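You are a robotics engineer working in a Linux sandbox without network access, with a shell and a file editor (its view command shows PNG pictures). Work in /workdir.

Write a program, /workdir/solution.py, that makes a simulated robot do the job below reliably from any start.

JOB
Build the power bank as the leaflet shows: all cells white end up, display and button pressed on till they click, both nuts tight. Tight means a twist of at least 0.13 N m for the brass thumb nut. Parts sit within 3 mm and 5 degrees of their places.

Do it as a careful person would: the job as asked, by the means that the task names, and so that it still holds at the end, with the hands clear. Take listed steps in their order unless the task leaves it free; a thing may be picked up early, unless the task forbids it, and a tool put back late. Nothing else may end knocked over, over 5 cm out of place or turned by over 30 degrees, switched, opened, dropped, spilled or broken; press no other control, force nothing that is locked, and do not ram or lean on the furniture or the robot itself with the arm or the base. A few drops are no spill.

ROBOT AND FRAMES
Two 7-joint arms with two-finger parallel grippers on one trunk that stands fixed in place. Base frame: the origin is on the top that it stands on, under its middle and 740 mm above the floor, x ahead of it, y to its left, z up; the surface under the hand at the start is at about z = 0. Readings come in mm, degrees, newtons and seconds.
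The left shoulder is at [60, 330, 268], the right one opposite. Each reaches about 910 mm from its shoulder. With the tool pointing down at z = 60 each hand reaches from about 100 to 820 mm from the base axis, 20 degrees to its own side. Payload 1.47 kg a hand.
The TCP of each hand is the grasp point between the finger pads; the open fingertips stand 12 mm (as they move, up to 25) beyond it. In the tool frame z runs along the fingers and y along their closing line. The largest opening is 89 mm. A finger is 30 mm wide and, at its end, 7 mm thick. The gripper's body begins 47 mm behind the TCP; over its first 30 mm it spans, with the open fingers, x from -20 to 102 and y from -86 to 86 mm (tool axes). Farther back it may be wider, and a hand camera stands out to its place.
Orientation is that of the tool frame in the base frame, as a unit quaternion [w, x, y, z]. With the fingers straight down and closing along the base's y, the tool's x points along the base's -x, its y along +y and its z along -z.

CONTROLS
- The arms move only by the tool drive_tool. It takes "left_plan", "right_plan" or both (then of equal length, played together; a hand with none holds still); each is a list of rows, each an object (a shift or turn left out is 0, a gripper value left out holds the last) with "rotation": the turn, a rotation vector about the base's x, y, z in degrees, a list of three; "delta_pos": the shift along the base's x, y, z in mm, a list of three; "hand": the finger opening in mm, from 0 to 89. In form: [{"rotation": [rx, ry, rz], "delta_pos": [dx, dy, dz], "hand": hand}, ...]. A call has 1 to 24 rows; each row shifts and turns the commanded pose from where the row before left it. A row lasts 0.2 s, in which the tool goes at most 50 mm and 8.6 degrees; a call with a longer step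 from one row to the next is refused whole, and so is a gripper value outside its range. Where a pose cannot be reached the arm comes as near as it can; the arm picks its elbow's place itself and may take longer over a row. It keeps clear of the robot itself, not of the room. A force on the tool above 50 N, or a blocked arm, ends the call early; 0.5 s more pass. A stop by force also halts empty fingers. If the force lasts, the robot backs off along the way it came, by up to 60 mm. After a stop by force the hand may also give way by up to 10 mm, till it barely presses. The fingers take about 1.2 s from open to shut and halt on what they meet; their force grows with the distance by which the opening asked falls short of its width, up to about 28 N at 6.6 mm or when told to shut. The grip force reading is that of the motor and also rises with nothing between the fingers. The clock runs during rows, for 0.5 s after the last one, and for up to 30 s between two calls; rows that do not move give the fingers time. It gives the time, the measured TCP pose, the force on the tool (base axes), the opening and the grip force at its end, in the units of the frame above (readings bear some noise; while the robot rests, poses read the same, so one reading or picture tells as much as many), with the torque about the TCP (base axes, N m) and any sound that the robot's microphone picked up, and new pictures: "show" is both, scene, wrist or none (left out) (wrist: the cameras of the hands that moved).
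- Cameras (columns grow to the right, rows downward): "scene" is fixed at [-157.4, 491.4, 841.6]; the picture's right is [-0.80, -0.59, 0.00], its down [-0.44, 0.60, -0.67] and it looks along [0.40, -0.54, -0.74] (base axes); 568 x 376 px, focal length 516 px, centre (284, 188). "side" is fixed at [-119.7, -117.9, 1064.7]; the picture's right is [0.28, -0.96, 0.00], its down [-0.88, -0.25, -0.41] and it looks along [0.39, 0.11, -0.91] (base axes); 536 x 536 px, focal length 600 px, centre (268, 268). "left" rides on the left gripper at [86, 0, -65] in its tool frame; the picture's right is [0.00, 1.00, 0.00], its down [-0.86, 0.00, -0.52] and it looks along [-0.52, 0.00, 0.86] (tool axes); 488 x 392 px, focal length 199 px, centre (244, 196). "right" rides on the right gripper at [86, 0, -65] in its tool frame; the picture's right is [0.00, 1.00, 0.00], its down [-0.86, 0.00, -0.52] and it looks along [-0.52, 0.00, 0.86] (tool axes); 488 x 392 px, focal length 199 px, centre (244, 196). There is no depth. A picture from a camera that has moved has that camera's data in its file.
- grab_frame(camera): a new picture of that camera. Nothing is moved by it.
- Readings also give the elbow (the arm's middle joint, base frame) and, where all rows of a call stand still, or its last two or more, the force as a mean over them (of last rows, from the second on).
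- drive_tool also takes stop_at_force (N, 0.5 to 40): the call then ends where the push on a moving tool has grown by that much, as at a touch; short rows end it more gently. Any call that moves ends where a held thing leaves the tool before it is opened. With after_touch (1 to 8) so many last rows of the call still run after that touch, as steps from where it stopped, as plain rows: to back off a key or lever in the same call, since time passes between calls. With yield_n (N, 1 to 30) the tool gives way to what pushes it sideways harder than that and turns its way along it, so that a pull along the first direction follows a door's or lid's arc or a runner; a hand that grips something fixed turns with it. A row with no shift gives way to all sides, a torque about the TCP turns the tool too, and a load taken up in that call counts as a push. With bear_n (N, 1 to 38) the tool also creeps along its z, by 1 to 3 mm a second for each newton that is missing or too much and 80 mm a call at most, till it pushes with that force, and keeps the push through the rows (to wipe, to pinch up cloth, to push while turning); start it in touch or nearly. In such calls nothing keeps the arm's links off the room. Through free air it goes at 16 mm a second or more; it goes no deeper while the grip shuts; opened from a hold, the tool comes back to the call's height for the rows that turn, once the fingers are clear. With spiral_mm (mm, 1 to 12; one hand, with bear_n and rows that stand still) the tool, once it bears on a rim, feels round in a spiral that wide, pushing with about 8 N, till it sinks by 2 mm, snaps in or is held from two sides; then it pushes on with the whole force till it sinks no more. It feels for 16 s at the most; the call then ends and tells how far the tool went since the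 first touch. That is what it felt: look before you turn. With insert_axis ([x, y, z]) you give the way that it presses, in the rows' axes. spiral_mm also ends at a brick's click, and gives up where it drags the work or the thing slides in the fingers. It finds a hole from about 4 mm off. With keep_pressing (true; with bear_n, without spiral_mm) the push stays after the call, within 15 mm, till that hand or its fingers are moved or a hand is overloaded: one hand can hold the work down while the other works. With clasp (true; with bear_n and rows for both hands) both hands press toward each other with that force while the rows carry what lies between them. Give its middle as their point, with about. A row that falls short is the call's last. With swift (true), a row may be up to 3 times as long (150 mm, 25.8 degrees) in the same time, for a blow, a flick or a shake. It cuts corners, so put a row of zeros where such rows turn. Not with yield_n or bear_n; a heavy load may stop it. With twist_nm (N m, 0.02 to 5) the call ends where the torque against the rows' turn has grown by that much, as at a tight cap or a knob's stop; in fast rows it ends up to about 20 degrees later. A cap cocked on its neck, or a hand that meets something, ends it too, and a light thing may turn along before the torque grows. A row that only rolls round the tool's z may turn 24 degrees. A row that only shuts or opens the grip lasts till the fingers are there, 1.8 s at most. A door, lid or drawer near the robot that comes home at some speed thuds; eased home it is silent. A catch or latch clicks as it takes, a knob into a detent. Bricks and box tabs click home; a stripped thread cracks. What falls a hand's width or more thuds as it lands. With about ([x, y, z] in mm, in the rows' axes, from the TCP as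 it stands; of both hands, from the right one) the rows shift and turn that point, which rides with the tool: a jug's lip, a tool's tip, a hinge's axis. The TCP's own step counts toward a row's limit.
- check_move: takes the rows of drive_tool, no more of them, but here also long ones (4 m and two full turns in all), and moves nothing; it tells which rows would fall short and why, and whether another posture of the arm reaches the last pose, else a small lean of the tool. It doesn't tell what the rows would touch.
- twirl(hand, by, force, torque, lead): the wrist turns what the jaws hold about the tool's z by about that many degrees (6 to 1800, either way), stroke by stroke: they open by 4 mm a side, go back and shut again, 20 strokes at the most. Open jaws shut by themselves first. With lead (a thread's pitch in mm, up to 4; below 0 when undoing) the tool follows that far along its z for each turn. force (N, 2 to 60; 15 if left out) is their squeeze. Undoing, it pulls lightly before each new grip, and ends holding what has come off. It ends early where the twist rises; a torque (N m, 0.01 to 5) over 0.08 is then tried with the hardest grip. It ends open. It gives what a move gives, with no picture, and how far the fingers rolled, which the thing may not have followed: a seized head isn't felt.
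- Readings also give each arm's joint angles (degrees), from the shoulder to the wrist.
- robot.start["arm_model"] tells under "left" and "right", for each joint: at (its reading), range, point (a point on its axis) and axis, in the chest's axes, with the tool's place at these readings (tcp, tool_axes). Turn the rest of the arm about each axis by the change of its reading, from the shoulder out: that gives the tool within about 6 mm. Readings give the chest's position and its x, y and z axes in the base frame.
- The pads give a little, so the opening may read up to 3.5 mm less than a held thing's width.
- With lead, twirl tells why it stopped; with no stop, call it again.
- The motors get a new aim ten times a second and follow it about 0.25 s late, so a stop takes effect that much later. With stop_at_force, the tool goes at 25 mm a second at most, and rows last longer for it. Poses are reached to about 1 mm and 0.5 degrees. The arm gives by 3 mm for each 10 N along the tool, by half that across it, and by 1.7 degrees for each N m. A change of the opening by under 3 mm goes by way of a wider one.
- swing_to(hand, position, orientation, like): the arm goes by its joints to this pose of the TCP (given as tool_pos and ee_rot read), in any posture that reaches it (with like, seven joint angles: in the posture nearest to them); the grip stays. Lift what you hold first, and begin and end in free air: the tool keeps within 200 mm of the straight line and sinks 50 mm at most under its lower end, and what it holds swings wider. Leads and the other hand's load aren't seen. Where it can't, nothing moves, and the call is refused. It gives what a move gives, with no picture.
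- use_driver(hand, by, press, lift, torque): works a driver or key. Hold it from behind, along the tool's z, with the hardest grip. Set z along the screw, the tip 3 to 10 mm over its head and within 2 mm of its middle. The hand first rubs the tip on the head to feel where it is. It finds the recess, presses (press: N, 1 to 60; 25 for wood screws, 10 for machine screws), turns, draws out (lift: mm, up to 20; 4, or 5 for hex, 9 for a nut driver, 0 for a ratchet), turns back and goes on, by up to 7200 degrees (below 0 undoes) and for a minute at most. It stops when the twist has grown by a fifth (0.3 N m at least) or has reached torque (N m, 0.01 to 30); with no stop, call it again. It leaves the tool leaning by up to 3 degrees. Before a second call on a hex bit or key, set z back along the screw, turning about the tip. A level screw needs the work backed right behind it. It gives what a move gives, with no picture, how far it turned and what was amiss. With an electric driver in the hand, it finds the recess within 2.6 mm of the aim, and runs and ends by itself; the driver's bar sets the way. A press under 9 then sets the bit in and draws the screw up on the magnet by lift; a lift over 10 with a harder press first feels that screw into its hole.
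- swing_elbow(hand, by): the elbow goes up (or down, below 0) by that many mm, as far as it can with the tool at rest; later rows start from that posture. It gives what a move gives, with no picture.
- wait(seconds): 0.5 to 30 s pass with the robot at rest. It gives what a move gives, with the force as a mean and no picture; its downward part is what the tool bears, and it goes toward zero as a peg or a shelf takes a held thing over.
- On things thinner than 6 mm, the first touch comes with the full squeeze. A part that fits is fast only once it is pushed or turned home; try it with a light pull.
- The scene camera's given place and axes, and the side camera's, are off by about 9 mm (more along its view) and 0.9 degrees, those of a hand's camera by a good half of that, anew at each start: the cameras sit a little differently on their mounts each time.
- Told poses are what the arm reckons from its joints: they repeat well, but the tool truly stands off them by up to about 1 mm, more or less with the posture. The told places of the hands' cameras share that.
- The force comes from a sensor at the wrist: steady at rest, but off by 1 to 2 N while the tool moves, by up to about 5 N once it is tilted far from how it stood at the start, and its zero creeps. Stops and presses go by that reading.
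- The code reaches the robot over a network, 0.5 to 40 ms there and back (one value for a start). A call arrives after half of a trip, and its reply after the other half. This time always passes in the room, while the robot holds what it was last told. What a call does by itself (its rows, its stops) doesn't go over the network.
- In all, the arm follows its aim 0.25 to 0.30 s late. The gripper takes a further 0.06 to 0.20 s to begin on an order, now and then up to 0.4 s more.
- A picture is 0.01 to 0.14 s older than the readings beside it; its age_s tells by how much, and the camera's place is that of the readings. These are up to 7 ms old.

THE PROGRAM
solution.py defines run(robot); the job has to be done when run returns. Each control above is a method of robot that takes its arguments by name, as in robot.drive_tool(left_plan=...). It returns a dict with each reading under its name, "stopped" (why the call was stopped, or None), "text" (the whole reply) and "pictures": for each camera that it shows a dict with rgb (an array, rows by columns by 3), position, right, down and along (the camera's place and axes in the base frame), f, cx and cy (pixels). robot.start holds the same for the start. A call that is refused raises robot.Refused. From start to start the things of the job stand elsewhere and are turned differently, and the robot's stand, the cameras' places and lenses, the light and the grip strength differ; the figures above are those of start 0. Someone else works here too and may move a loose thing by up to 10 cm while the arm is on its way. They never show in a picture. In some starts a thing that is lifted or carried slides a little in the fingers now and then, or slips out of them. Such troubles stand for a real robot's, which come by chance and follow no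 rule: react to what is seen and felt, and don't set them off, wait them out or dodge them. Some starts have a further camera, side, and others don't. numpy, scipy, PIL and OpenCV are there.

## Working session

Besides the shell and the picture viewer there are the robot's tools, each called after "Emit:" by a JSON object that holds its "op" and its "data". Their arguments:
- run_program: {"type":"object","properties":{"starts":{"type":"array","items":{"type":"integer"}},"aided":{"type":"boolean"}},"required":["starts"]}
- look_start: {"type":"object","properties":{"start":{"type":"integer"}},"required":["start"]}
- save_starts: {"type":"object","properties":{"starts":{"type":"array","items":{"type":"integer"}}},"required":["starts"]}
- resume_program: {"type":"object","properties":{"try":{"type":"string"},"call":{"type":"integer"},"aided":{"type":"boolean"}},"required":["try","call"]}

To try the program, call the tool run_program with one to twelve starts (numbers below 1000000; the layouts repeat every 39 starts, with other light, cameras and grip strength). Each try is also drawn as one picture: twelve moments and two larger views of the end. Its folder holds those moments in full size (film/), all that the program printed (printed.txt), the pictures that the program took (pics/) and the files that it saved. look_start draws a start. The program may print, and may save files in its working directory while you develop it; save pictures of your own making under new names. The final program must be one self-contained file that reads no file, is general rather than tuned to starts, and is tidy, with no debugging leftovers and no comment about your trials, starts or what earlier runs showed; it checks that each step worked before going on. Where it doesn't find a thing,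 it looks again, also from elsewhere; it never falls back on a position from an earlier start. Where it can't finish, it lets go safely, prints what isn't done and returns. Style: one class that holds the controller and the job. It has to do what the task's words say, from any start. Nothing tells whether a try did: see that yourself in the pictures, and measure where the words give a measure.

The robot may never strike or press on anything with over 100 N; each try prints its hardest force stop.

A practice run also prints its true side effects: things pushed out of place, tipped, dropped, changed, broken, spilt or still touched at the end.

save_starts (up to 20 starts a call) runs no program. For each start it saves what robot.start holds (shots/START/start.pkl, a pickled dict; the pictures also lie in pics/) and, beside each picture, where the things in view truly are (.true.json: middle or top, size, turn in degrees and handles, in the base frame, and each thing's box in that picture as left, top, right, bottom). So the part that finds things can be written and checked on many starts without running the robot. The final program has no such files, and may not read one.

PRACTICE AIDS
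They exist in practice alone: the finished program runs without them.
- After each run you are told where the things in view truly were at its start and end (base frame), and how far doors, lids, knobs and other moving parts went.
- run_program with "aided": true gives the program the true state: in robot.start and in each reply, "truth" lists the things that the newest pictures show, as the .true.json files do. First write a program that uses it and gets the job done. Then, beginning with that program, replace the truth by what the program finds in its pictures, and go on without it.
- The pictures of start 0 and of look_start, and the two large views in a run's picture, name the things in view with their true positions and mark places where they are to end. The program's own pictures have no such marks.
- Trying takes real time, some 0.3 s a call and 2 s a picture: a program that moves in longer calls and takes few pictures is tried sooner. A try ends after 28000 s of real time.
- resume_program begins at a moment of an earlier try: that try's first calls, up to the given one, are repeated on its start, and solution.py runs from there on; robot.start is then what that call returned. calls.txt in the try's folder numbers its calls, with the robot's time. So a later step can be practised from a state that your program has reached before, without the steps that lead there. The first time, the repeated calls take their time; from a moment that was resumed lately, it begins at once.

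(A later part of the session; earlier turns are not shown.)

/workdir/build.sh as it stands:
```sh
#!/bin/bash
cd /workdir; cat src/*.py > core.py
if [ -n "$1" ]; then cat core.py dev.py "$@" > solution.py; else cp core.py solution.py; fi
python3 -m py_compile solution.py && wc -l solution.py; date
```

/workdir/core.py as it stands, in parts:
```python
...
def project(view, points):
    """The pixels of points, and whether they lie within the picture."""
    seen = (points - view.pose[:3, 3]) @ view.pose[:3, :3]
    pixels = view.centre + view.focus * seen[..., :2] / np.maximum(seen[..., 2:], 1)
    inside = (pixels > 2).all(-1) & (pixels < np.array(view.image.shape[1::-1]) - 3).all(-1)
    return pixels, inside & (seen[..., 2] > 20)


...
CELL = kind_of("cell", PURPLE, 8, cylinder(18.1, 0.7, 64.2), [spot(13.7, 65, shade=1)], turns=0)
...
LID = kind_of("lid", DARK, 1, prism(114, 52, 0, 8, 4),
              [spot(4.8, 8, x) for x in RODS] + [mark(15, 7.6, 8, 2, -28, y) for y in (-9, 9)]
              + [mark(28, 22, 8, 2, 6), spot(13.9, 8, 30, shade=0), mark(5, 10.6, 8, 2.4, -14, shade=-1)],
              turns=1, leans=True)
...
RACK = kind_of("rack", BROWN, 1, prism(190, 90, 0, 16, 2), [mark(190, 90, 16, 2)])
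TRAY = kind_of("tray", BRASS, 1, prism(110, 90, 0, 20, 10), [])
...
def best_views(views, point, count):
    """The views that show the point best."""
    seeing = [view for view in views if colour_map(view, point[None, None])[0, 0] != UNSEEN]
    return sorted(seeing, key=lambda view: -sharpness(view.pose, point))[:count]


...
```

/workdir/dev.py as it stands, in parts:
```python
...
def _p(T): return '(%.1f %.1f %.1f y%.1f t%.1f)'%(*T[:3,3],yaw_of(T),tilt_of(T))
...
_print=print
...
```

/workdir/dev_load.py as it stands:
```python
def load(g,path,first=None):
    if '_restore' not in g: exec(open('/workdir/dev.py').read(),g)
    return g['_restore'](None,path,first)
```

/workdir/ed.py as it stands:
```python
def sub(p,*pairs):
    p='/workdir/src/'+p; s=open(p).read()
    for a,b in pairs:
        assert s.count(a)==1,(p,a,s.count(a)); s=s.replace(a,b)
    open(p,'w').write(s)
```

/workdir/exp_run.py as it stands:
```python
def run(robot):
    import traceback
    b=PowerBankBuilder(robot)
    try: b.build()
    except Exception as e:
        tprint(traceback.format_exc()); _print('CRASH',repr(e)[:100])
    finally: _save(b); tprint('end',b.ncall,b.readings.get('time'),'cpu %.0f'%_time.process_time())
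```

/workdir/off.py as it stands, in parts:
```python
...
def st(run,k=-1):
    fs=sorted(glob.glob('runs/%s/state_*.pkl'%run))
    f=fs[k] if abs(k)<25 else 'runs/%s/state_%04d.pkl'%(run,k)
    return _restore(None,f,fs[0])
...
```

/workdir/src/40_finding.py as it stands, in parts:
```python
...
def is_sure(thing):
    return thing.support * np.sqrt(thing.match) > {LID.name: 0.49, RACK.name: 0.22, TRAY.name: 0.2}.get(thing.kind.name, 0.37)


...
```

```bash
cd /workdir && sed -n 260,520p src/70_handling.py
```

```text
            self.feel(hand, (0, 0, height - self.held_height(hand, frame)), 2.5, mm)
        trace("lower", height, self.held_height(hand, frame), self.force(hand))
        return self.held_height(hand, frame)

    def work_down(self, hand, frame, height, enough, mm, forces):
        """Lowers the held part toward a height, and eases it on with each force in turn where it sticks too early."""
        for force in forces:
            if self.lower(hand, frame, height, mm) < enough:
                return True
            self.ease_down(hand, force)
            trace("eased", self.held_height(hand, frame), self.force(hand))
        return self.held_height(hand, frame) < enough

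    def insert(self, hand, frame, seat, drop):
        """Pushes the lined-up part home; tells whether it got there. A nut only comes to rest on its rod."""
        kind, home = self.loads[hand].kind, seat[2, 3]
        if kind in (BUTTON, DISPLAY):
            self.lower(hand, frame, home - 4, 0.7)
            for force in (4, 6, 9):
                if "snap" not in self.heard:
                    self.ease_down(hand, force)
                    trace("eased", self.held_height(hand, frame), self.force(hand))
            return "snap" in self.heard
        if kind is NUT:
            self.work_down(hand, frame, home, home, 0.7, [3])
            return home + 2 < self.held_height(hand, frame) < kind.entry - 0.5
        return (self.work_down(hand, frame, kind.entry - 5, kind.entry - 3.8, 0.7, (4, 6))
                and self.work_down(hand, frame, home + (drop or -3), home + kind.drop + 1.7, 2.5, (4, 6, 9)))

    def install(self, hand):
        """Fits the held part to the assembly, lets go of it and checks that it sits."""
        load = self.loads[hand]
        kind, base = load.kind, self.built[0].pose
        goal, drop = self.carry(hand, self.free_seats(kind))
        seat = inverse(base) @ goal
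        views = [self.look_from(hand, ASIDE)]
        self.refit_load(hand, views[0])
        self.sight_assembly(views)
        hover = shift(z=max(kind.entry + 12 - seat[2, 3], 25)) @ seat
        self.move(hand, above(self.built[0].pose @ hover @ inverse(load.in_hand), kind.tips))
        self.heard = ""
        for attempt, offset in enumerate(SEARCH_OFFSETS):
            self.creep(hand, self.built[0].pose @ hover @ inverse(load.in_hand))
            views.append(self.look(hand))
            self.refit_load(hand, views[-1], 0.05 if attempt == 1 else 0.25)
            self.sight_assembly(views)
            frame = self.fit_assembly([part for part in self.built if part.kind is kind.guide], views, 0.5)[0]
            lined_up = frame @ shift(z=kind.entry + 3.5 - seat[2, 3]) @ seat @ shift(*offset)
            self.settle(hand, lined_up @ inverse(load.in_hand), load.in_hand[:3, 3])
            if self.insert(hand, frame, seat, drop):
                break
            self.move(hand, shift(z=hover[2, 3] - self.held_height(hand, frame)) @ self.aims[hand], mm=10)
            views = []
        else:
            load.spots = self.handy_spots(kind)
            raise RuntimeError("the %s does not go on" % kind.name)
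        self.add_part(kind, seat)
        try:
            if kind is NUT:
                self.tighten(hand, frame)
        finally:
            self.release(hand)
        self.rise(hand)
        self.check_seat(hand)

    def add_part(self, kind, seat):
        """Notes a fitted part. The board may go on either way round; it then sets the way for all others."""
        self.built.append(SimpleNamespace(kind=kind, seat=seat, pose=self.built[0].pose @ seat, failed=[], tight=False))
        if kind is BOARD and seat[0, 0] < 0:
            for part in self.built[1:]:
                part.seat = turn(z=180) @ part.seat
            self.move_assembly(self.built[0].pose @ turn(z=180))

    def check_seat(self, hand):
        """Looks whether the last part has stayed in its seat. If it turns up on the table, it counts as loose again."""
        part = self.built[-1]
        if not (self.is_seated(part.kind, part.seat, self.look(hand))
                or self.is_seated(part.kind, part.seat, self.look_from(hand, ASIDE))):
            self.built.pop()
            count = len(self.things)
            self.search(part.kind, part.pose)
            if len(self.things) == count:
                self.built.append(part)

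    def twirl(self, hand, degrees):
        stopped = self.call("twirl", hand=hand, by=degrees, lead=np.copysign(NUT_PITCH, degrees),
                            torque=NUT_TORQUE)["stopped"]
        self.aims[hand] = self.tool(hand)
        return stopped

    def bears_twist(self, hand):
        """Measures whether the nut between the fingers bears more twist than is asked for."""
        self.set_opening(hand, 0)
        turns = [self.aims[hand] @ turn(z=angle) for angle in np.arange(0.5, 12.1, 0.5)]
        return "torque grew" in (self.drive(hand, turns, twist_nm=NUT_TORQUE - 0.02) or "")

    def tighten(self, hand, frame):
        """Runs the nut down its rod till it is tight on the lid. One that jams higher up is undone and started anew."""
        home = NUT.seats[0][2, 3]
        for _ in range(6):
            if self.twirl(hand, 1800) and self.bears_twist(hand):
                trace("tight", self.held_height(hand, frame))
                if self.held_height(hand, frame) < home + 4:
                    return
                self.twirl(hand, -900)
                self.set_opening(hand, 0)
                self.ease_down(hand, 3)
            if self.held_height(hand, frame) < home - 3:
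                break
        raise RuntimeError("the nut does not come tight")

    def check_nut(self, nut):
        """Takes hold of a nut on its rod once more, tries its twist, and tightens it if it gives."""
        options, balls = self.pick_options(nut, grips_on(NUT, False)[0][1]), gripper_balls(NUT.hold + 9)
        (_, option, posture), hand = min(((self.best_approach(hand, NUT, options, balls, self.joints(hand)), hand)
                                          for hand in HANDS), key=lambda entry: entry[0][0])
        if option is None:
            raise RuntimeError("the nut is out of reach")
        _, tool, way, opening = option
        grip = inverse(nut.pose) @ tool
        nut.failed.append(tool)
        self.travel(hand, posture, above(tool @ shift(z=-25)), opening)
        views = [self.look_from(hand, ASIDE), self.look_from(hand, [np.negative(ASIDE[0])])]
        self.sight_assembly(views)
        frame = self.built[0].pose
        pose = max((fit(NUT.edges, shift(z=z) @ nut.pose, views, (0.4, 0.4, 1.5, 0.01, 0.01, 0.01), self.others(nut))
                    for z in (0, 3, 6)), key=lambda result: result[1])[0]
        trace("nut", pose[2, 3])
        self.move(hand, shift(z=25) @ pose @ grip)
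        self.settle(hand, shift(z=12) @ pose @ grip, (0, 0, 0))
        self.feel(hand, (0, 0, -12), 3, 2)
        self.take_hold(hand, NUT, pose)
        try:
            if not (self.bears_twist(hand) and pose[2, 3] < nut.seat[2, 3] + 3):
                self.tighten(hand, frame)
            nut.tight = abs(self.width(hand) - NUT.hold) < 4
        finally:
            self.release(hand)
        self.rise(hand)

    # ------------------------------------------------------------------ the job

    def advance(self, kind):
        """Fits a part of the kind, or brings it or something in its way to a handier spot."""
        hand = next((hand for hand in HANDS if self.loads[hand]), None)
        if hand is None:
            if not any(thing.kind is kind for thing in self.things):
                self.search(kind)
            if not any(thing.kind is kind for thing in self.things):
                raise RuntimeError("no %s is found" % kind.name)
            plan = self.choose_for_base() if kind is BASE else self.choose(kind)
            if plan is None:
                base = next(thing for thing in self.things if thing.kind is BASE)
                self.forget(base)
                self.built.append(SimpleNamespace(kind=BASE, seat=np.eye(4), pose=base.pose))
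                return
            if plan.cost == np.inf:
                raise RuntimeError("no %s is within reach" % kind.name)
            trace("plan", plan.thing.kind.name, plan.hand, plan.cost, plan.opening, tilt_of(plan.grip),
                  plan.spots and plan.goal[:2, 3])
            hand = plan.hand
            self.pick(plan)
        if self.loads[hand].spots is None:
            self.install(hand)
        else:
            self.put_down(hand)

    def recover(self):
        """After a step went wrong: brings the hands up, and looks for what they have lost."""
        self.call("wait", seconds=1.5)
        for hand in HANDS:
            load, self.aims[hand] = self.loads[hand], self.tool(hand)
            lost = load and abs(self.width(hand) - load.kind.hold) > 5
            if lost:
                self.loads[hand] = None
            self.back_out(hand)
            if lost:
                self.find_lost(hand, load.kind)

    def find_lost(self, hand, kind):
        """A part that slipped out of the fingers lies on the table, or has fallen into a seat below them."""
        tool = self.tool(hand)
        for goal in self.free_seats(kind) if self.built and kind not in (BASE, BUTTON, DISPLAY) else []:
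            seat = inverse(self.built[0].pose) @ goal
            if np.linalg.norm((goal - tool)[:2, 3]) < 45 and self.is_seated(kind, seat, self.look(hand)):
                return self.add_part(kind, seat)
        return self.search(kind, tool)

    def persist(self, step, done):
        """Repeats a step till it is done, taking it up again after any trouble; tells whether it got done."""
        troubled = False
        for _ in range(ATTEMPTS):
            if done():
                return True
            try:
                if troubled:
                    self.recover()
                troubled = False
                if not done():
                    step()
            except (RuntimeError, self.robot.Refused) as trouble:
                print("Trouble: %s." % trouble)
                troubled = True
        return done()

    def count(self, kind):
        return sum(part.kind is kind for part in self.built)

    def fit_part(self, kind):
        before = self.count(kind)
        return self.persist(lambda: self.advance(kind), lambda: self.count(kind) > before)

    def assemble(self):
        """Goes through the leaflet's steps; gives what is not done."""
        for step, kind in enumerate(PARTS):
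            while self.count(kind) < kind.count:
                if not self.fit_part(kind):
                    return [kind.name for kind in PARTS[step:]]
        return ["tightening a nut" for nut in self.built[-NUT.count:]
                if not self.persist(lambda nut=nut: self.check_nut(nut), lambda nut=nut: nut.tight)]

    def clear_hands(self):
        """Puts down what the hands still hold, and stands the arms upright."""
        self.recover()
        for hand in HANDS:
            if self.loads[hand]:
                self.put_down(hand)
        for hand in HANDS:
            self.park(hand)

    def build(self):
        left_over = ["everything"]
        try:
            self.survey()
            left_over = self.assemble()
        finally:
            self.persist(self.clear_hands, lambda: all(self.is_parked(hand) and not self.loads[hand] for hand in HANDS))
            print("Not done: %s." % ", ".join(left_over) if left_over else "The power bank is built.")


def run(robot):
    PowerBankBuilder(robot).build()
```

```bash
cd /workdir && cat off.py && ls runs | tail -8 && ls runs/034* | head -30 && cat dry.py
```

```text
import glob,sys,os
os.chdir('/workdir')
exec(open('/workdir/core.py').read()); exec(open('/workdir/dev.py').read())
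import lg
def st(run,k=-1):
    fs=sorted(glob.glob('runs/%s/state_*.pkl'%run))
    f=fs[k] if abs(k)<25 else 'runs/%s/state_%04d.pkl'%(run,k)
    return _restore(None,f,fs[0])
def show(b):
    for h in HANDS: print(' ',h,b.joints(h),_p(b.tool(h)),b.loads[h] and b.loads[h].kind.name,'gap',b.travel_gaps(h,b.joints(h)[None],b.hand_balls(h)),b.arm_gaps(h,b.joints(h)[None],b.hand_balls(h)))
__all__=[k for k in globals() if not k.startswith('__')]
034_start2
034_start3
034_start4
034_start7
034_start8
034_start9
035_start0
036_start2
runs/034_start0:
calls.txt
film
film.png
log.pkl
pics
printed.txt
solution.py
state_0036.pkl
state_0074.pkl
state_0110.pkl
state_0155.pkl
state_0188.pkl
state_0224.pkl
state_0258.pkl
state_0292.pkl
state_0334.pkl
state_0369.pkl
state_0390.pkl
trace.txt

runs/034_start1:
calls.txt
film
film.png
log.pkl
pics
printed.txt
solution.py
state_0043.pkl
# kinematic dry run of the whole build from a survey checkpoint
from off import *
import time,traceback
class Fake:
    class Refused(Exception): pass
class Dry(PowerBankBuilder):
    def put(s,h,q):
        T=arm_state(s.arms[h],q)[0][0]; x,y,z,w=Rotation.from_matrix(T[:3,:3]).as_quat()
        s.readings.update({h+'_joint angles':list(q),h+'_tool_pos':T[:3,3],h+'_ee_rot':[w,x,y,z]})
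    def call(s,c,**a):
        if c=='swing_to':
            T=shift(*a['position']); w,x,y,z=a['orientation']; T[:3,:3]=Rotation.from_quat([x,y,z,w]).as_matrix()
            s.put(a['hand'],solve_joints(s.arms[a['hand']],T,a['like'],5)[0][0]); s.swings+=1
        if c=='drive_tool':
            h=[k for k in a if k.endswith('_plan')][0][:-5]; T=s.aims[h]
            for r in a[h+'_plan']:
                T=stepped(T,r['delta_pos'],r['rotation']); s.put(h,solve_joints(s.arms[h],T,s.joints(h),3)[0][0])
                if 'hand' in r: s.readings[h+'_gripper_width']=max(r['hand'],s.hold)
        return {'stopped':None,'text':''}
    def look(s,h): return SimpleNamespace(hand=h)
    def pick(s,p):
        s.hold=p.thing.kind.hold
        s.out.append('%s%s%.0f%s%s%s'%('>'+p.thing.kind.name.split()[-1]+':' if p.spots else '',p.hand[0],p.cost,'/%d'%round(tilt_of(p.grip)) if tilt_of(p.grip)>1 else '','F' if abs(p.posture[4])>75 else '','(%d,%d)'%tuple(p.thing.pose[:2,3]) if p.spots or p.cost>8 else ''))
        super().pick(p)
    def refit(s,*a): pass
    watch=refit_load=sight_assembly=check_seat=tighten=settle=refit
    def search(s,kind,c=None): s.out.append('SEARCH')
    def fit_assembly(s,*a): return s.built[0].pose,1
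    def insert(s,h,frame,seat,drop):
        if abs(s.joints(h)[4])>75: s.out.append('f')
        s.move(h,frame@shift(z=drop)@seat@inverse(s.loads[h].in_hand)); return True
    def check_nut(s,n): n.tight=True
    def fit_part(s,kind):
        if not s.count(kind): s.out.append('|'+kind.name.split()[-1][:3])
        before=s.count(kind); return s.persist(lambda:s.advance(kind),lambda:s.count(kind)>before)
def dry(run):
    b=st(run,0); b.__class__=Dry; b.robot=Fake; b.out=[]; b.swings=0; b.hold=0; b.ncall=0
    if b.built: b.things.append(SimpleNamespace(kind=BASE,pose=b.built.pop().pose,failed=[]))
    import off; off.print=lambda *a:b.out.append('!'+str(a[0])); off._checkpoint=lambda *a:None
    t=time.time(); left=b.assemble(); b.clear_hands()
    _print(run,' '.join(b.out),left,'swings',b.swings,'%.0fs'%(time.time()-t),flush=True); return b
from off import _print
if __name__=='__main__':
    for run in sys.argv[1:]: dry(run)
```

```bash
cd /workdir && export OMP_NUM_THREADS=1 && cat > t9.py <<'E'
from off import *
from off import _print
import json
b=st('034_start10',0)
tr=json.load(open(glob.glob('shots/10/pics/*side*.true.json')[0] if glob.glob('shots/10/pics/*side*.true.json') else glob.glob('shots/10/pics/*.true.json')[0]))
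_print(type(tr)); 
for t in (tr if isinstance(tr,list) else tr.get('things',tr)): _print(t)
_print([ (t.kind.name,_p(t.pose)) for t in b.things])
E
python3 t9.py 2>&1 | cut -c1-220 | head -50; head -30 runs/034_start10/trace.txt
```

```text
<class 'dict'>
{'name': 'power bank base', 'centre': [307.0, -73.0, 54.0], 'size': [114.0, 52.0, 108.0], 'yaw': 115.0, 'tilt': 0, 'foot_top_z': [0.0, 108.0], 'box': [294, 239, 370, 306]}
{'name': 'green contact plate', 'centre': [198.0, -143.0, 11.0], 'size': [107.0, 45.0, 5.0], 'yaw': -67.0, 'tilt': 0, 'foot_top_z': [8.0, 13.0], 'box': [344, 315, 417, 367]}
{'name': 'black cell holder', 'centre': [546.0, -290.0, 12.0], 'size': [107.0, 45.0, 24.0], 'yaw': 15.0, 'tilt': 0, 'foot_top_z': [0.0, 24.0], 'box': [430, 115, 475, 179]}
{'name': 'purple cell', 'centre': [255.0, 268.0, 33.0], 'size': [18.0, 18.0, 65.0], 'yaw': -90.0, 'tilt': 0, 'foot_top_z': [0.0, 65.0], 'box': [107, 294, 126, 316]}
{'name': 'purple cell', 'centre': [301.0, 232.0, 33.0], 'size': [18.0, 18.0, 65.0], 'yaw': 148.0, 'tilt': 0, 'foot_top_z': [0.0, 65.0], 'box': [132, 266, 150, 291]}
{'name': 'purple cell', 'centre': [255.0, 168.0, 33.0], 'size': [18.0, 18.0, 65.0], 'yaw': 4.0, 'tilt': 0, 'foot_top_z': [0.0, 65.0], 'box': [173, 293, 189, 315]}
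{'name': 'purple cell', 'centre': [405.0, 70.0, 33.0], 'size': [18.0, 18.0, 65.0], 'yaw': -61.0, 'tilt': 0, 'foot_top_z': [0.0, 65.0], 'box': [237, 204, 249, 231]}
{'name': 'purple cell', 'centre': [239.0, 333.0, 33.0], 'size': [18.0, 18.0, 65.0], 'yaw': 157.0, 'tilt': 0, 'foot_top_z': [0.0, 65.0], 'box': [63, 305, 85, 329]}
{'name': 'purple cell', 'centre': [205.0, 217.0, 33.0], 'size': [18.0, 18.0, 65.0], 'yaw': 145.0, 'tilt': 0, 'foot_top_z': [0.0, 65.0], 'box': [139, 325, 156, 346]}
{'name': 'purple cell', 'centre': [205.0, 168.0, 33.0], 'size': [18.0, 18.0, 65.0], 'yaw': -168.0, 'tilt': 0, 'foot_top_z': [0.0, 65.0], 'box': [172, 324, 188, 345]}
{'name': 'purple cell', 'centre': [193.0, 88.0, 33.0], 'size': [18.0, 18.0, 65.0], 'yaw': -35.0, 'tilt': 0, 'foot_top_z': [0.0, 65.0], 'box': [225, 331, 239, 354]}
{'name': 'orange cell cap', 'centre': [180.0, 3.0, 7.0], 'size': [107.0, 45.0, 14.0], 'yaw': -169.0, 'tilt': 0, 'foot_top_z': [0.0, 14.0], 'box': [266, 318, 309, 391]}
{'name': 'white spacer', 'centre': [78.0, -101.0, 5.0], 'size': [12.0, 12.0, 10.0], 'yaw': 7.0, 'tilt': 0, 'foot_top_z': [0.0, 10.0], 'box': [354, 415, 363, 424]}
{'name': 'white spacer', 'centre': [252.0, -257.0, 5.0], 'size': [12.0, 12.0, 10.0], 'yaw': 91.0, 'tilt': 0, 'foot_top_z': [0.0, 10.0], 'box': [444, 303, 453, 312]}
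{'name': 'blue control board', 'centre': [311.0, 74.0, 16.0], 'size': [106.0, 43.0, 14.0], 'yaw': -90.0, 'tilt': 10, 'foot_top_z': [0.0, 32.0], 'box': [209, 261, 275, 291]}
{'name': 'silver case', 'centre': [423.0, -57.0, 40.0], 'size': [114.0, 52.0, 80.0], 'yaw': -77.0, 'tilt': 0, 'foot_top_z': [0.0, 80.0], 'box': [283, 172, 360, 236]}
[('cell cap', '(180.1 3.5 -0.1 y11.2 t0.0)'), ('spacer', '(77.4 -101.1 0.1 y1.3 t0.0)'), ('thumb nut', '(388.3 -229.0 -0.1 y2.0 t0.0)'), ('contact plate', '(198.1 -143.1 8.6 y113.6 t0.5)'), ('case', '(423.6 -56.8 -0.3 y1
  found cell cap (180.6 3.5 0.2 y11.2 t0.0) 0.81 0.66
  found spacer (77.9 -101.0 0.2 y0.0 t0.0) 0.79 0.84
  found thumb nut (388.0 -229.3 0.4 y0.0 t0.0) 0.78 0.83
  found contact plate (198.5 -143.4 8.6 y113.4 t0.5) 0.78 0.77
  found case (423.4 -57.0 0.5 y103.1 t0.0) 0.77 0.77
  found cell holder (545.5 -290.4 0.3 y14.7 t0.0) 0.75 0.84
  found lid (416.5 189.7 8.8 y-91.8 t12.4) 0.74 0.89
  found thumb nut (417.2 -178.4 0.0 y-0.0 t0.0) 0.71 0.76
  found spacer (252.1 -256.7 0.1 y-0.0 t0.0) 0.70 0.82
  found cell (239.0 333.7 0.5 y0.0 t0.0) 0.69 0.98
  found base (307.0 -73.2 1.1 y115.0 t0.0) 0.65 0.89
  found control board (312.2 73.6 9.5 y-89.8 t10.3) 0.61 0.71
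  found cell (301.9 232.4 -0.0 y-0.0 t0.0) 0.59 0.98
  found button (278.2 -217.7 0.1 y0.0 t0.0) 0.59 0.99
  found cell (405.2 70.2 0.1 y-0.0 t0.0) 0.57 0.94
  found cell (193.4 88.6 0.3 y-0.0 t0.0) 0.55 0.97
  found rack (228.3 193.2 1.0 y90.0 t0.0) 0.52 0.64
  found cell (205.1 168.1 0.2 y0.0 t0.0) 0.49 0.99
  found cell (255.4 267.9 -0.1 y0.0 t0.0) 0.48 0.96
  found cell (205.3 218.0 0.3 y-0.0 t0.0) 0.47 0.89
  found cell (255.4 167.8 -0.1 y-0.0 t0.0) 0.42 0.96
  found tray (345.8 392.8 0.7 y89.9 t0.0) 0.38 0.62
  survey 10 ['display']
  survey 19 ['display']
  survey 29 ['display']
  base 0.0
== checkpoint survey call 126 t 236.2
--- contact plate 126 236.2 cpu 70
  plan left 4.85 54
  refit plate (198.4 -142.3 7.2 y113.4 t0.0) [0.62 -0.58 -1.38|-0.52 -0.08 -0.21] 0.80/269
```

```bash
cd /workdir && export OMP_NUM_THREADS=1 && grep -n -i display runs/034_start10/trace.txt | head; cat > t9.py <<'E'
from off import *
from off import _print
b=st('034_start10',0)
P=np.array([329,73.5,10.])
vs=best_views(b.overview,P,6)
tiles=[]
for v in vs:
    px,ins=project(v,P[None]); x,y=px[0].astype(int)
    im=(np.clip(v.image,0,1)**(1/2.2)*255).astype(np.uint8)
    im=cv2.copyMakeBorder(im,60,60,60,60,0)[y:y+120,x:x+120]
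    tiles.append(cv2.resize(im,None,fx=3,fy=3,interpolation=cv2.INTER_CUBIC)[...,::-1])
cv2.imwrite('v/d10.png',np.vstack([np.hstack(tiles[:3]),np.hstack(tiles[3:])]))
E
python3 t9.py; grep -h -i '"name": "[a-z ]*display' -A12 shots/10/pics/*.true.json | tr -d '\n ' | cut -c1-600
```

```text
23:  survey 10 ['display']
24:  survey 19 ['display']
25:  survey 29 ['display']
709:--- display 664 1013.7 cpu 121
710:  search display [ -60. -494.  692.  440.]
754:  found display (329.0 73.5 0.7 y43.1 t0.0) 0.67 0.67
760:  refit display (328.8 73.7 0.7 y43.5 t0.0) [-0.00 0.27 0.02|0.00 0.00 0.37] 0.91/113
764:  refit display (328.8 73.6 0.5 y43.4 t0.0) [-0.06 -0.07 -0.21|0.00 0.00 -0.09] 0.71/233
795:  seated display (311.0 -78.7 89.0 y-64.6 t0.0) [0.43 0.06 -0.36|0.03 0.02 -0.10] 0.81/116
796:== checkpoint display call 752 t 1129.9
```

View /workdir/v/d10.png

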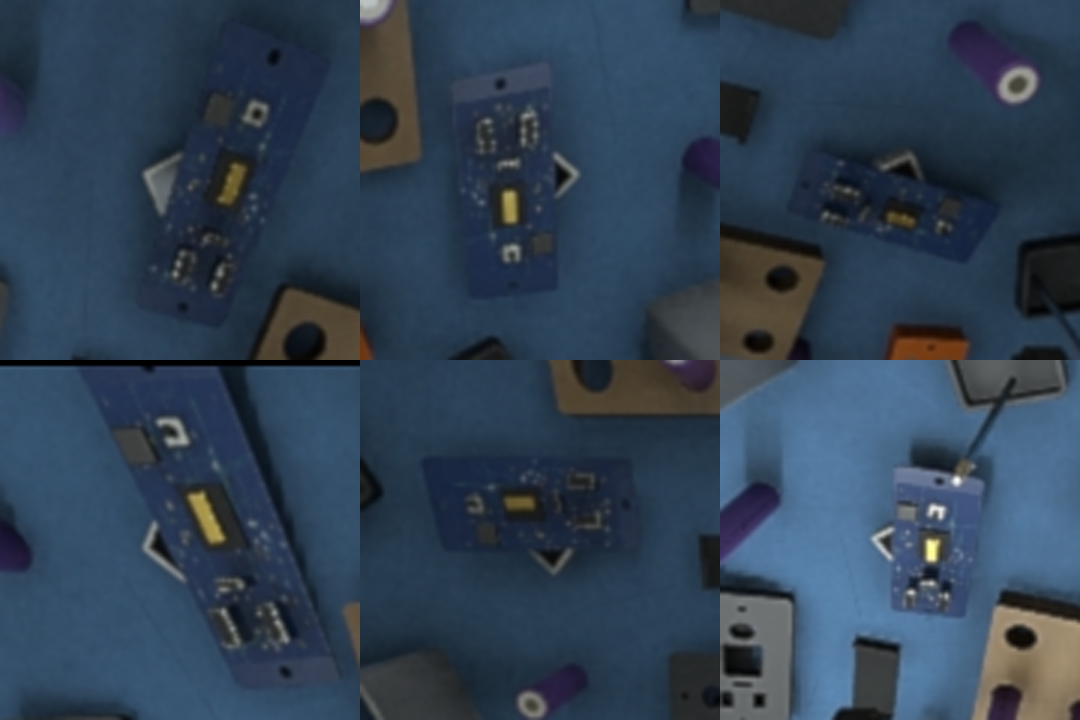

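```bash
cd /workdir && export OMP_NUM_THREADS=1 && python3 - <<'E'
from ed import sub
sub('src/40_finding.py',("""    return thing.support * np.sqrt(thing.match) > {LID.name: 0.49, RACK.name: 0.22, TRAY.name: 0.2}.get(thing.kind.name, 0.37)
""","""    least = {LID.name: 0.49, CELL.name: 0.29, RACK.name: 0.22, TRAY.name: 0.2}.get(thing.kind.name, 0.37)
    return thing.support * np.sqrt(thing.match) > least
"""))
E
./build.sh exp_run.py
```

```text
1835 solution.py
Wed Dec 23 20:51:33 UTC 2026Traceback (most recent call last):
  File "<stdin>", line 2, in <module>
  File "/workdir/ed.py", line 2, in sub
    p='/workdir/src/'+p; s=open(p).read()
                           ~~~~^^^
FileNotFoundError: [Errno 2] No such file or directory: '/workdir/src/src/40_finding.py'
```

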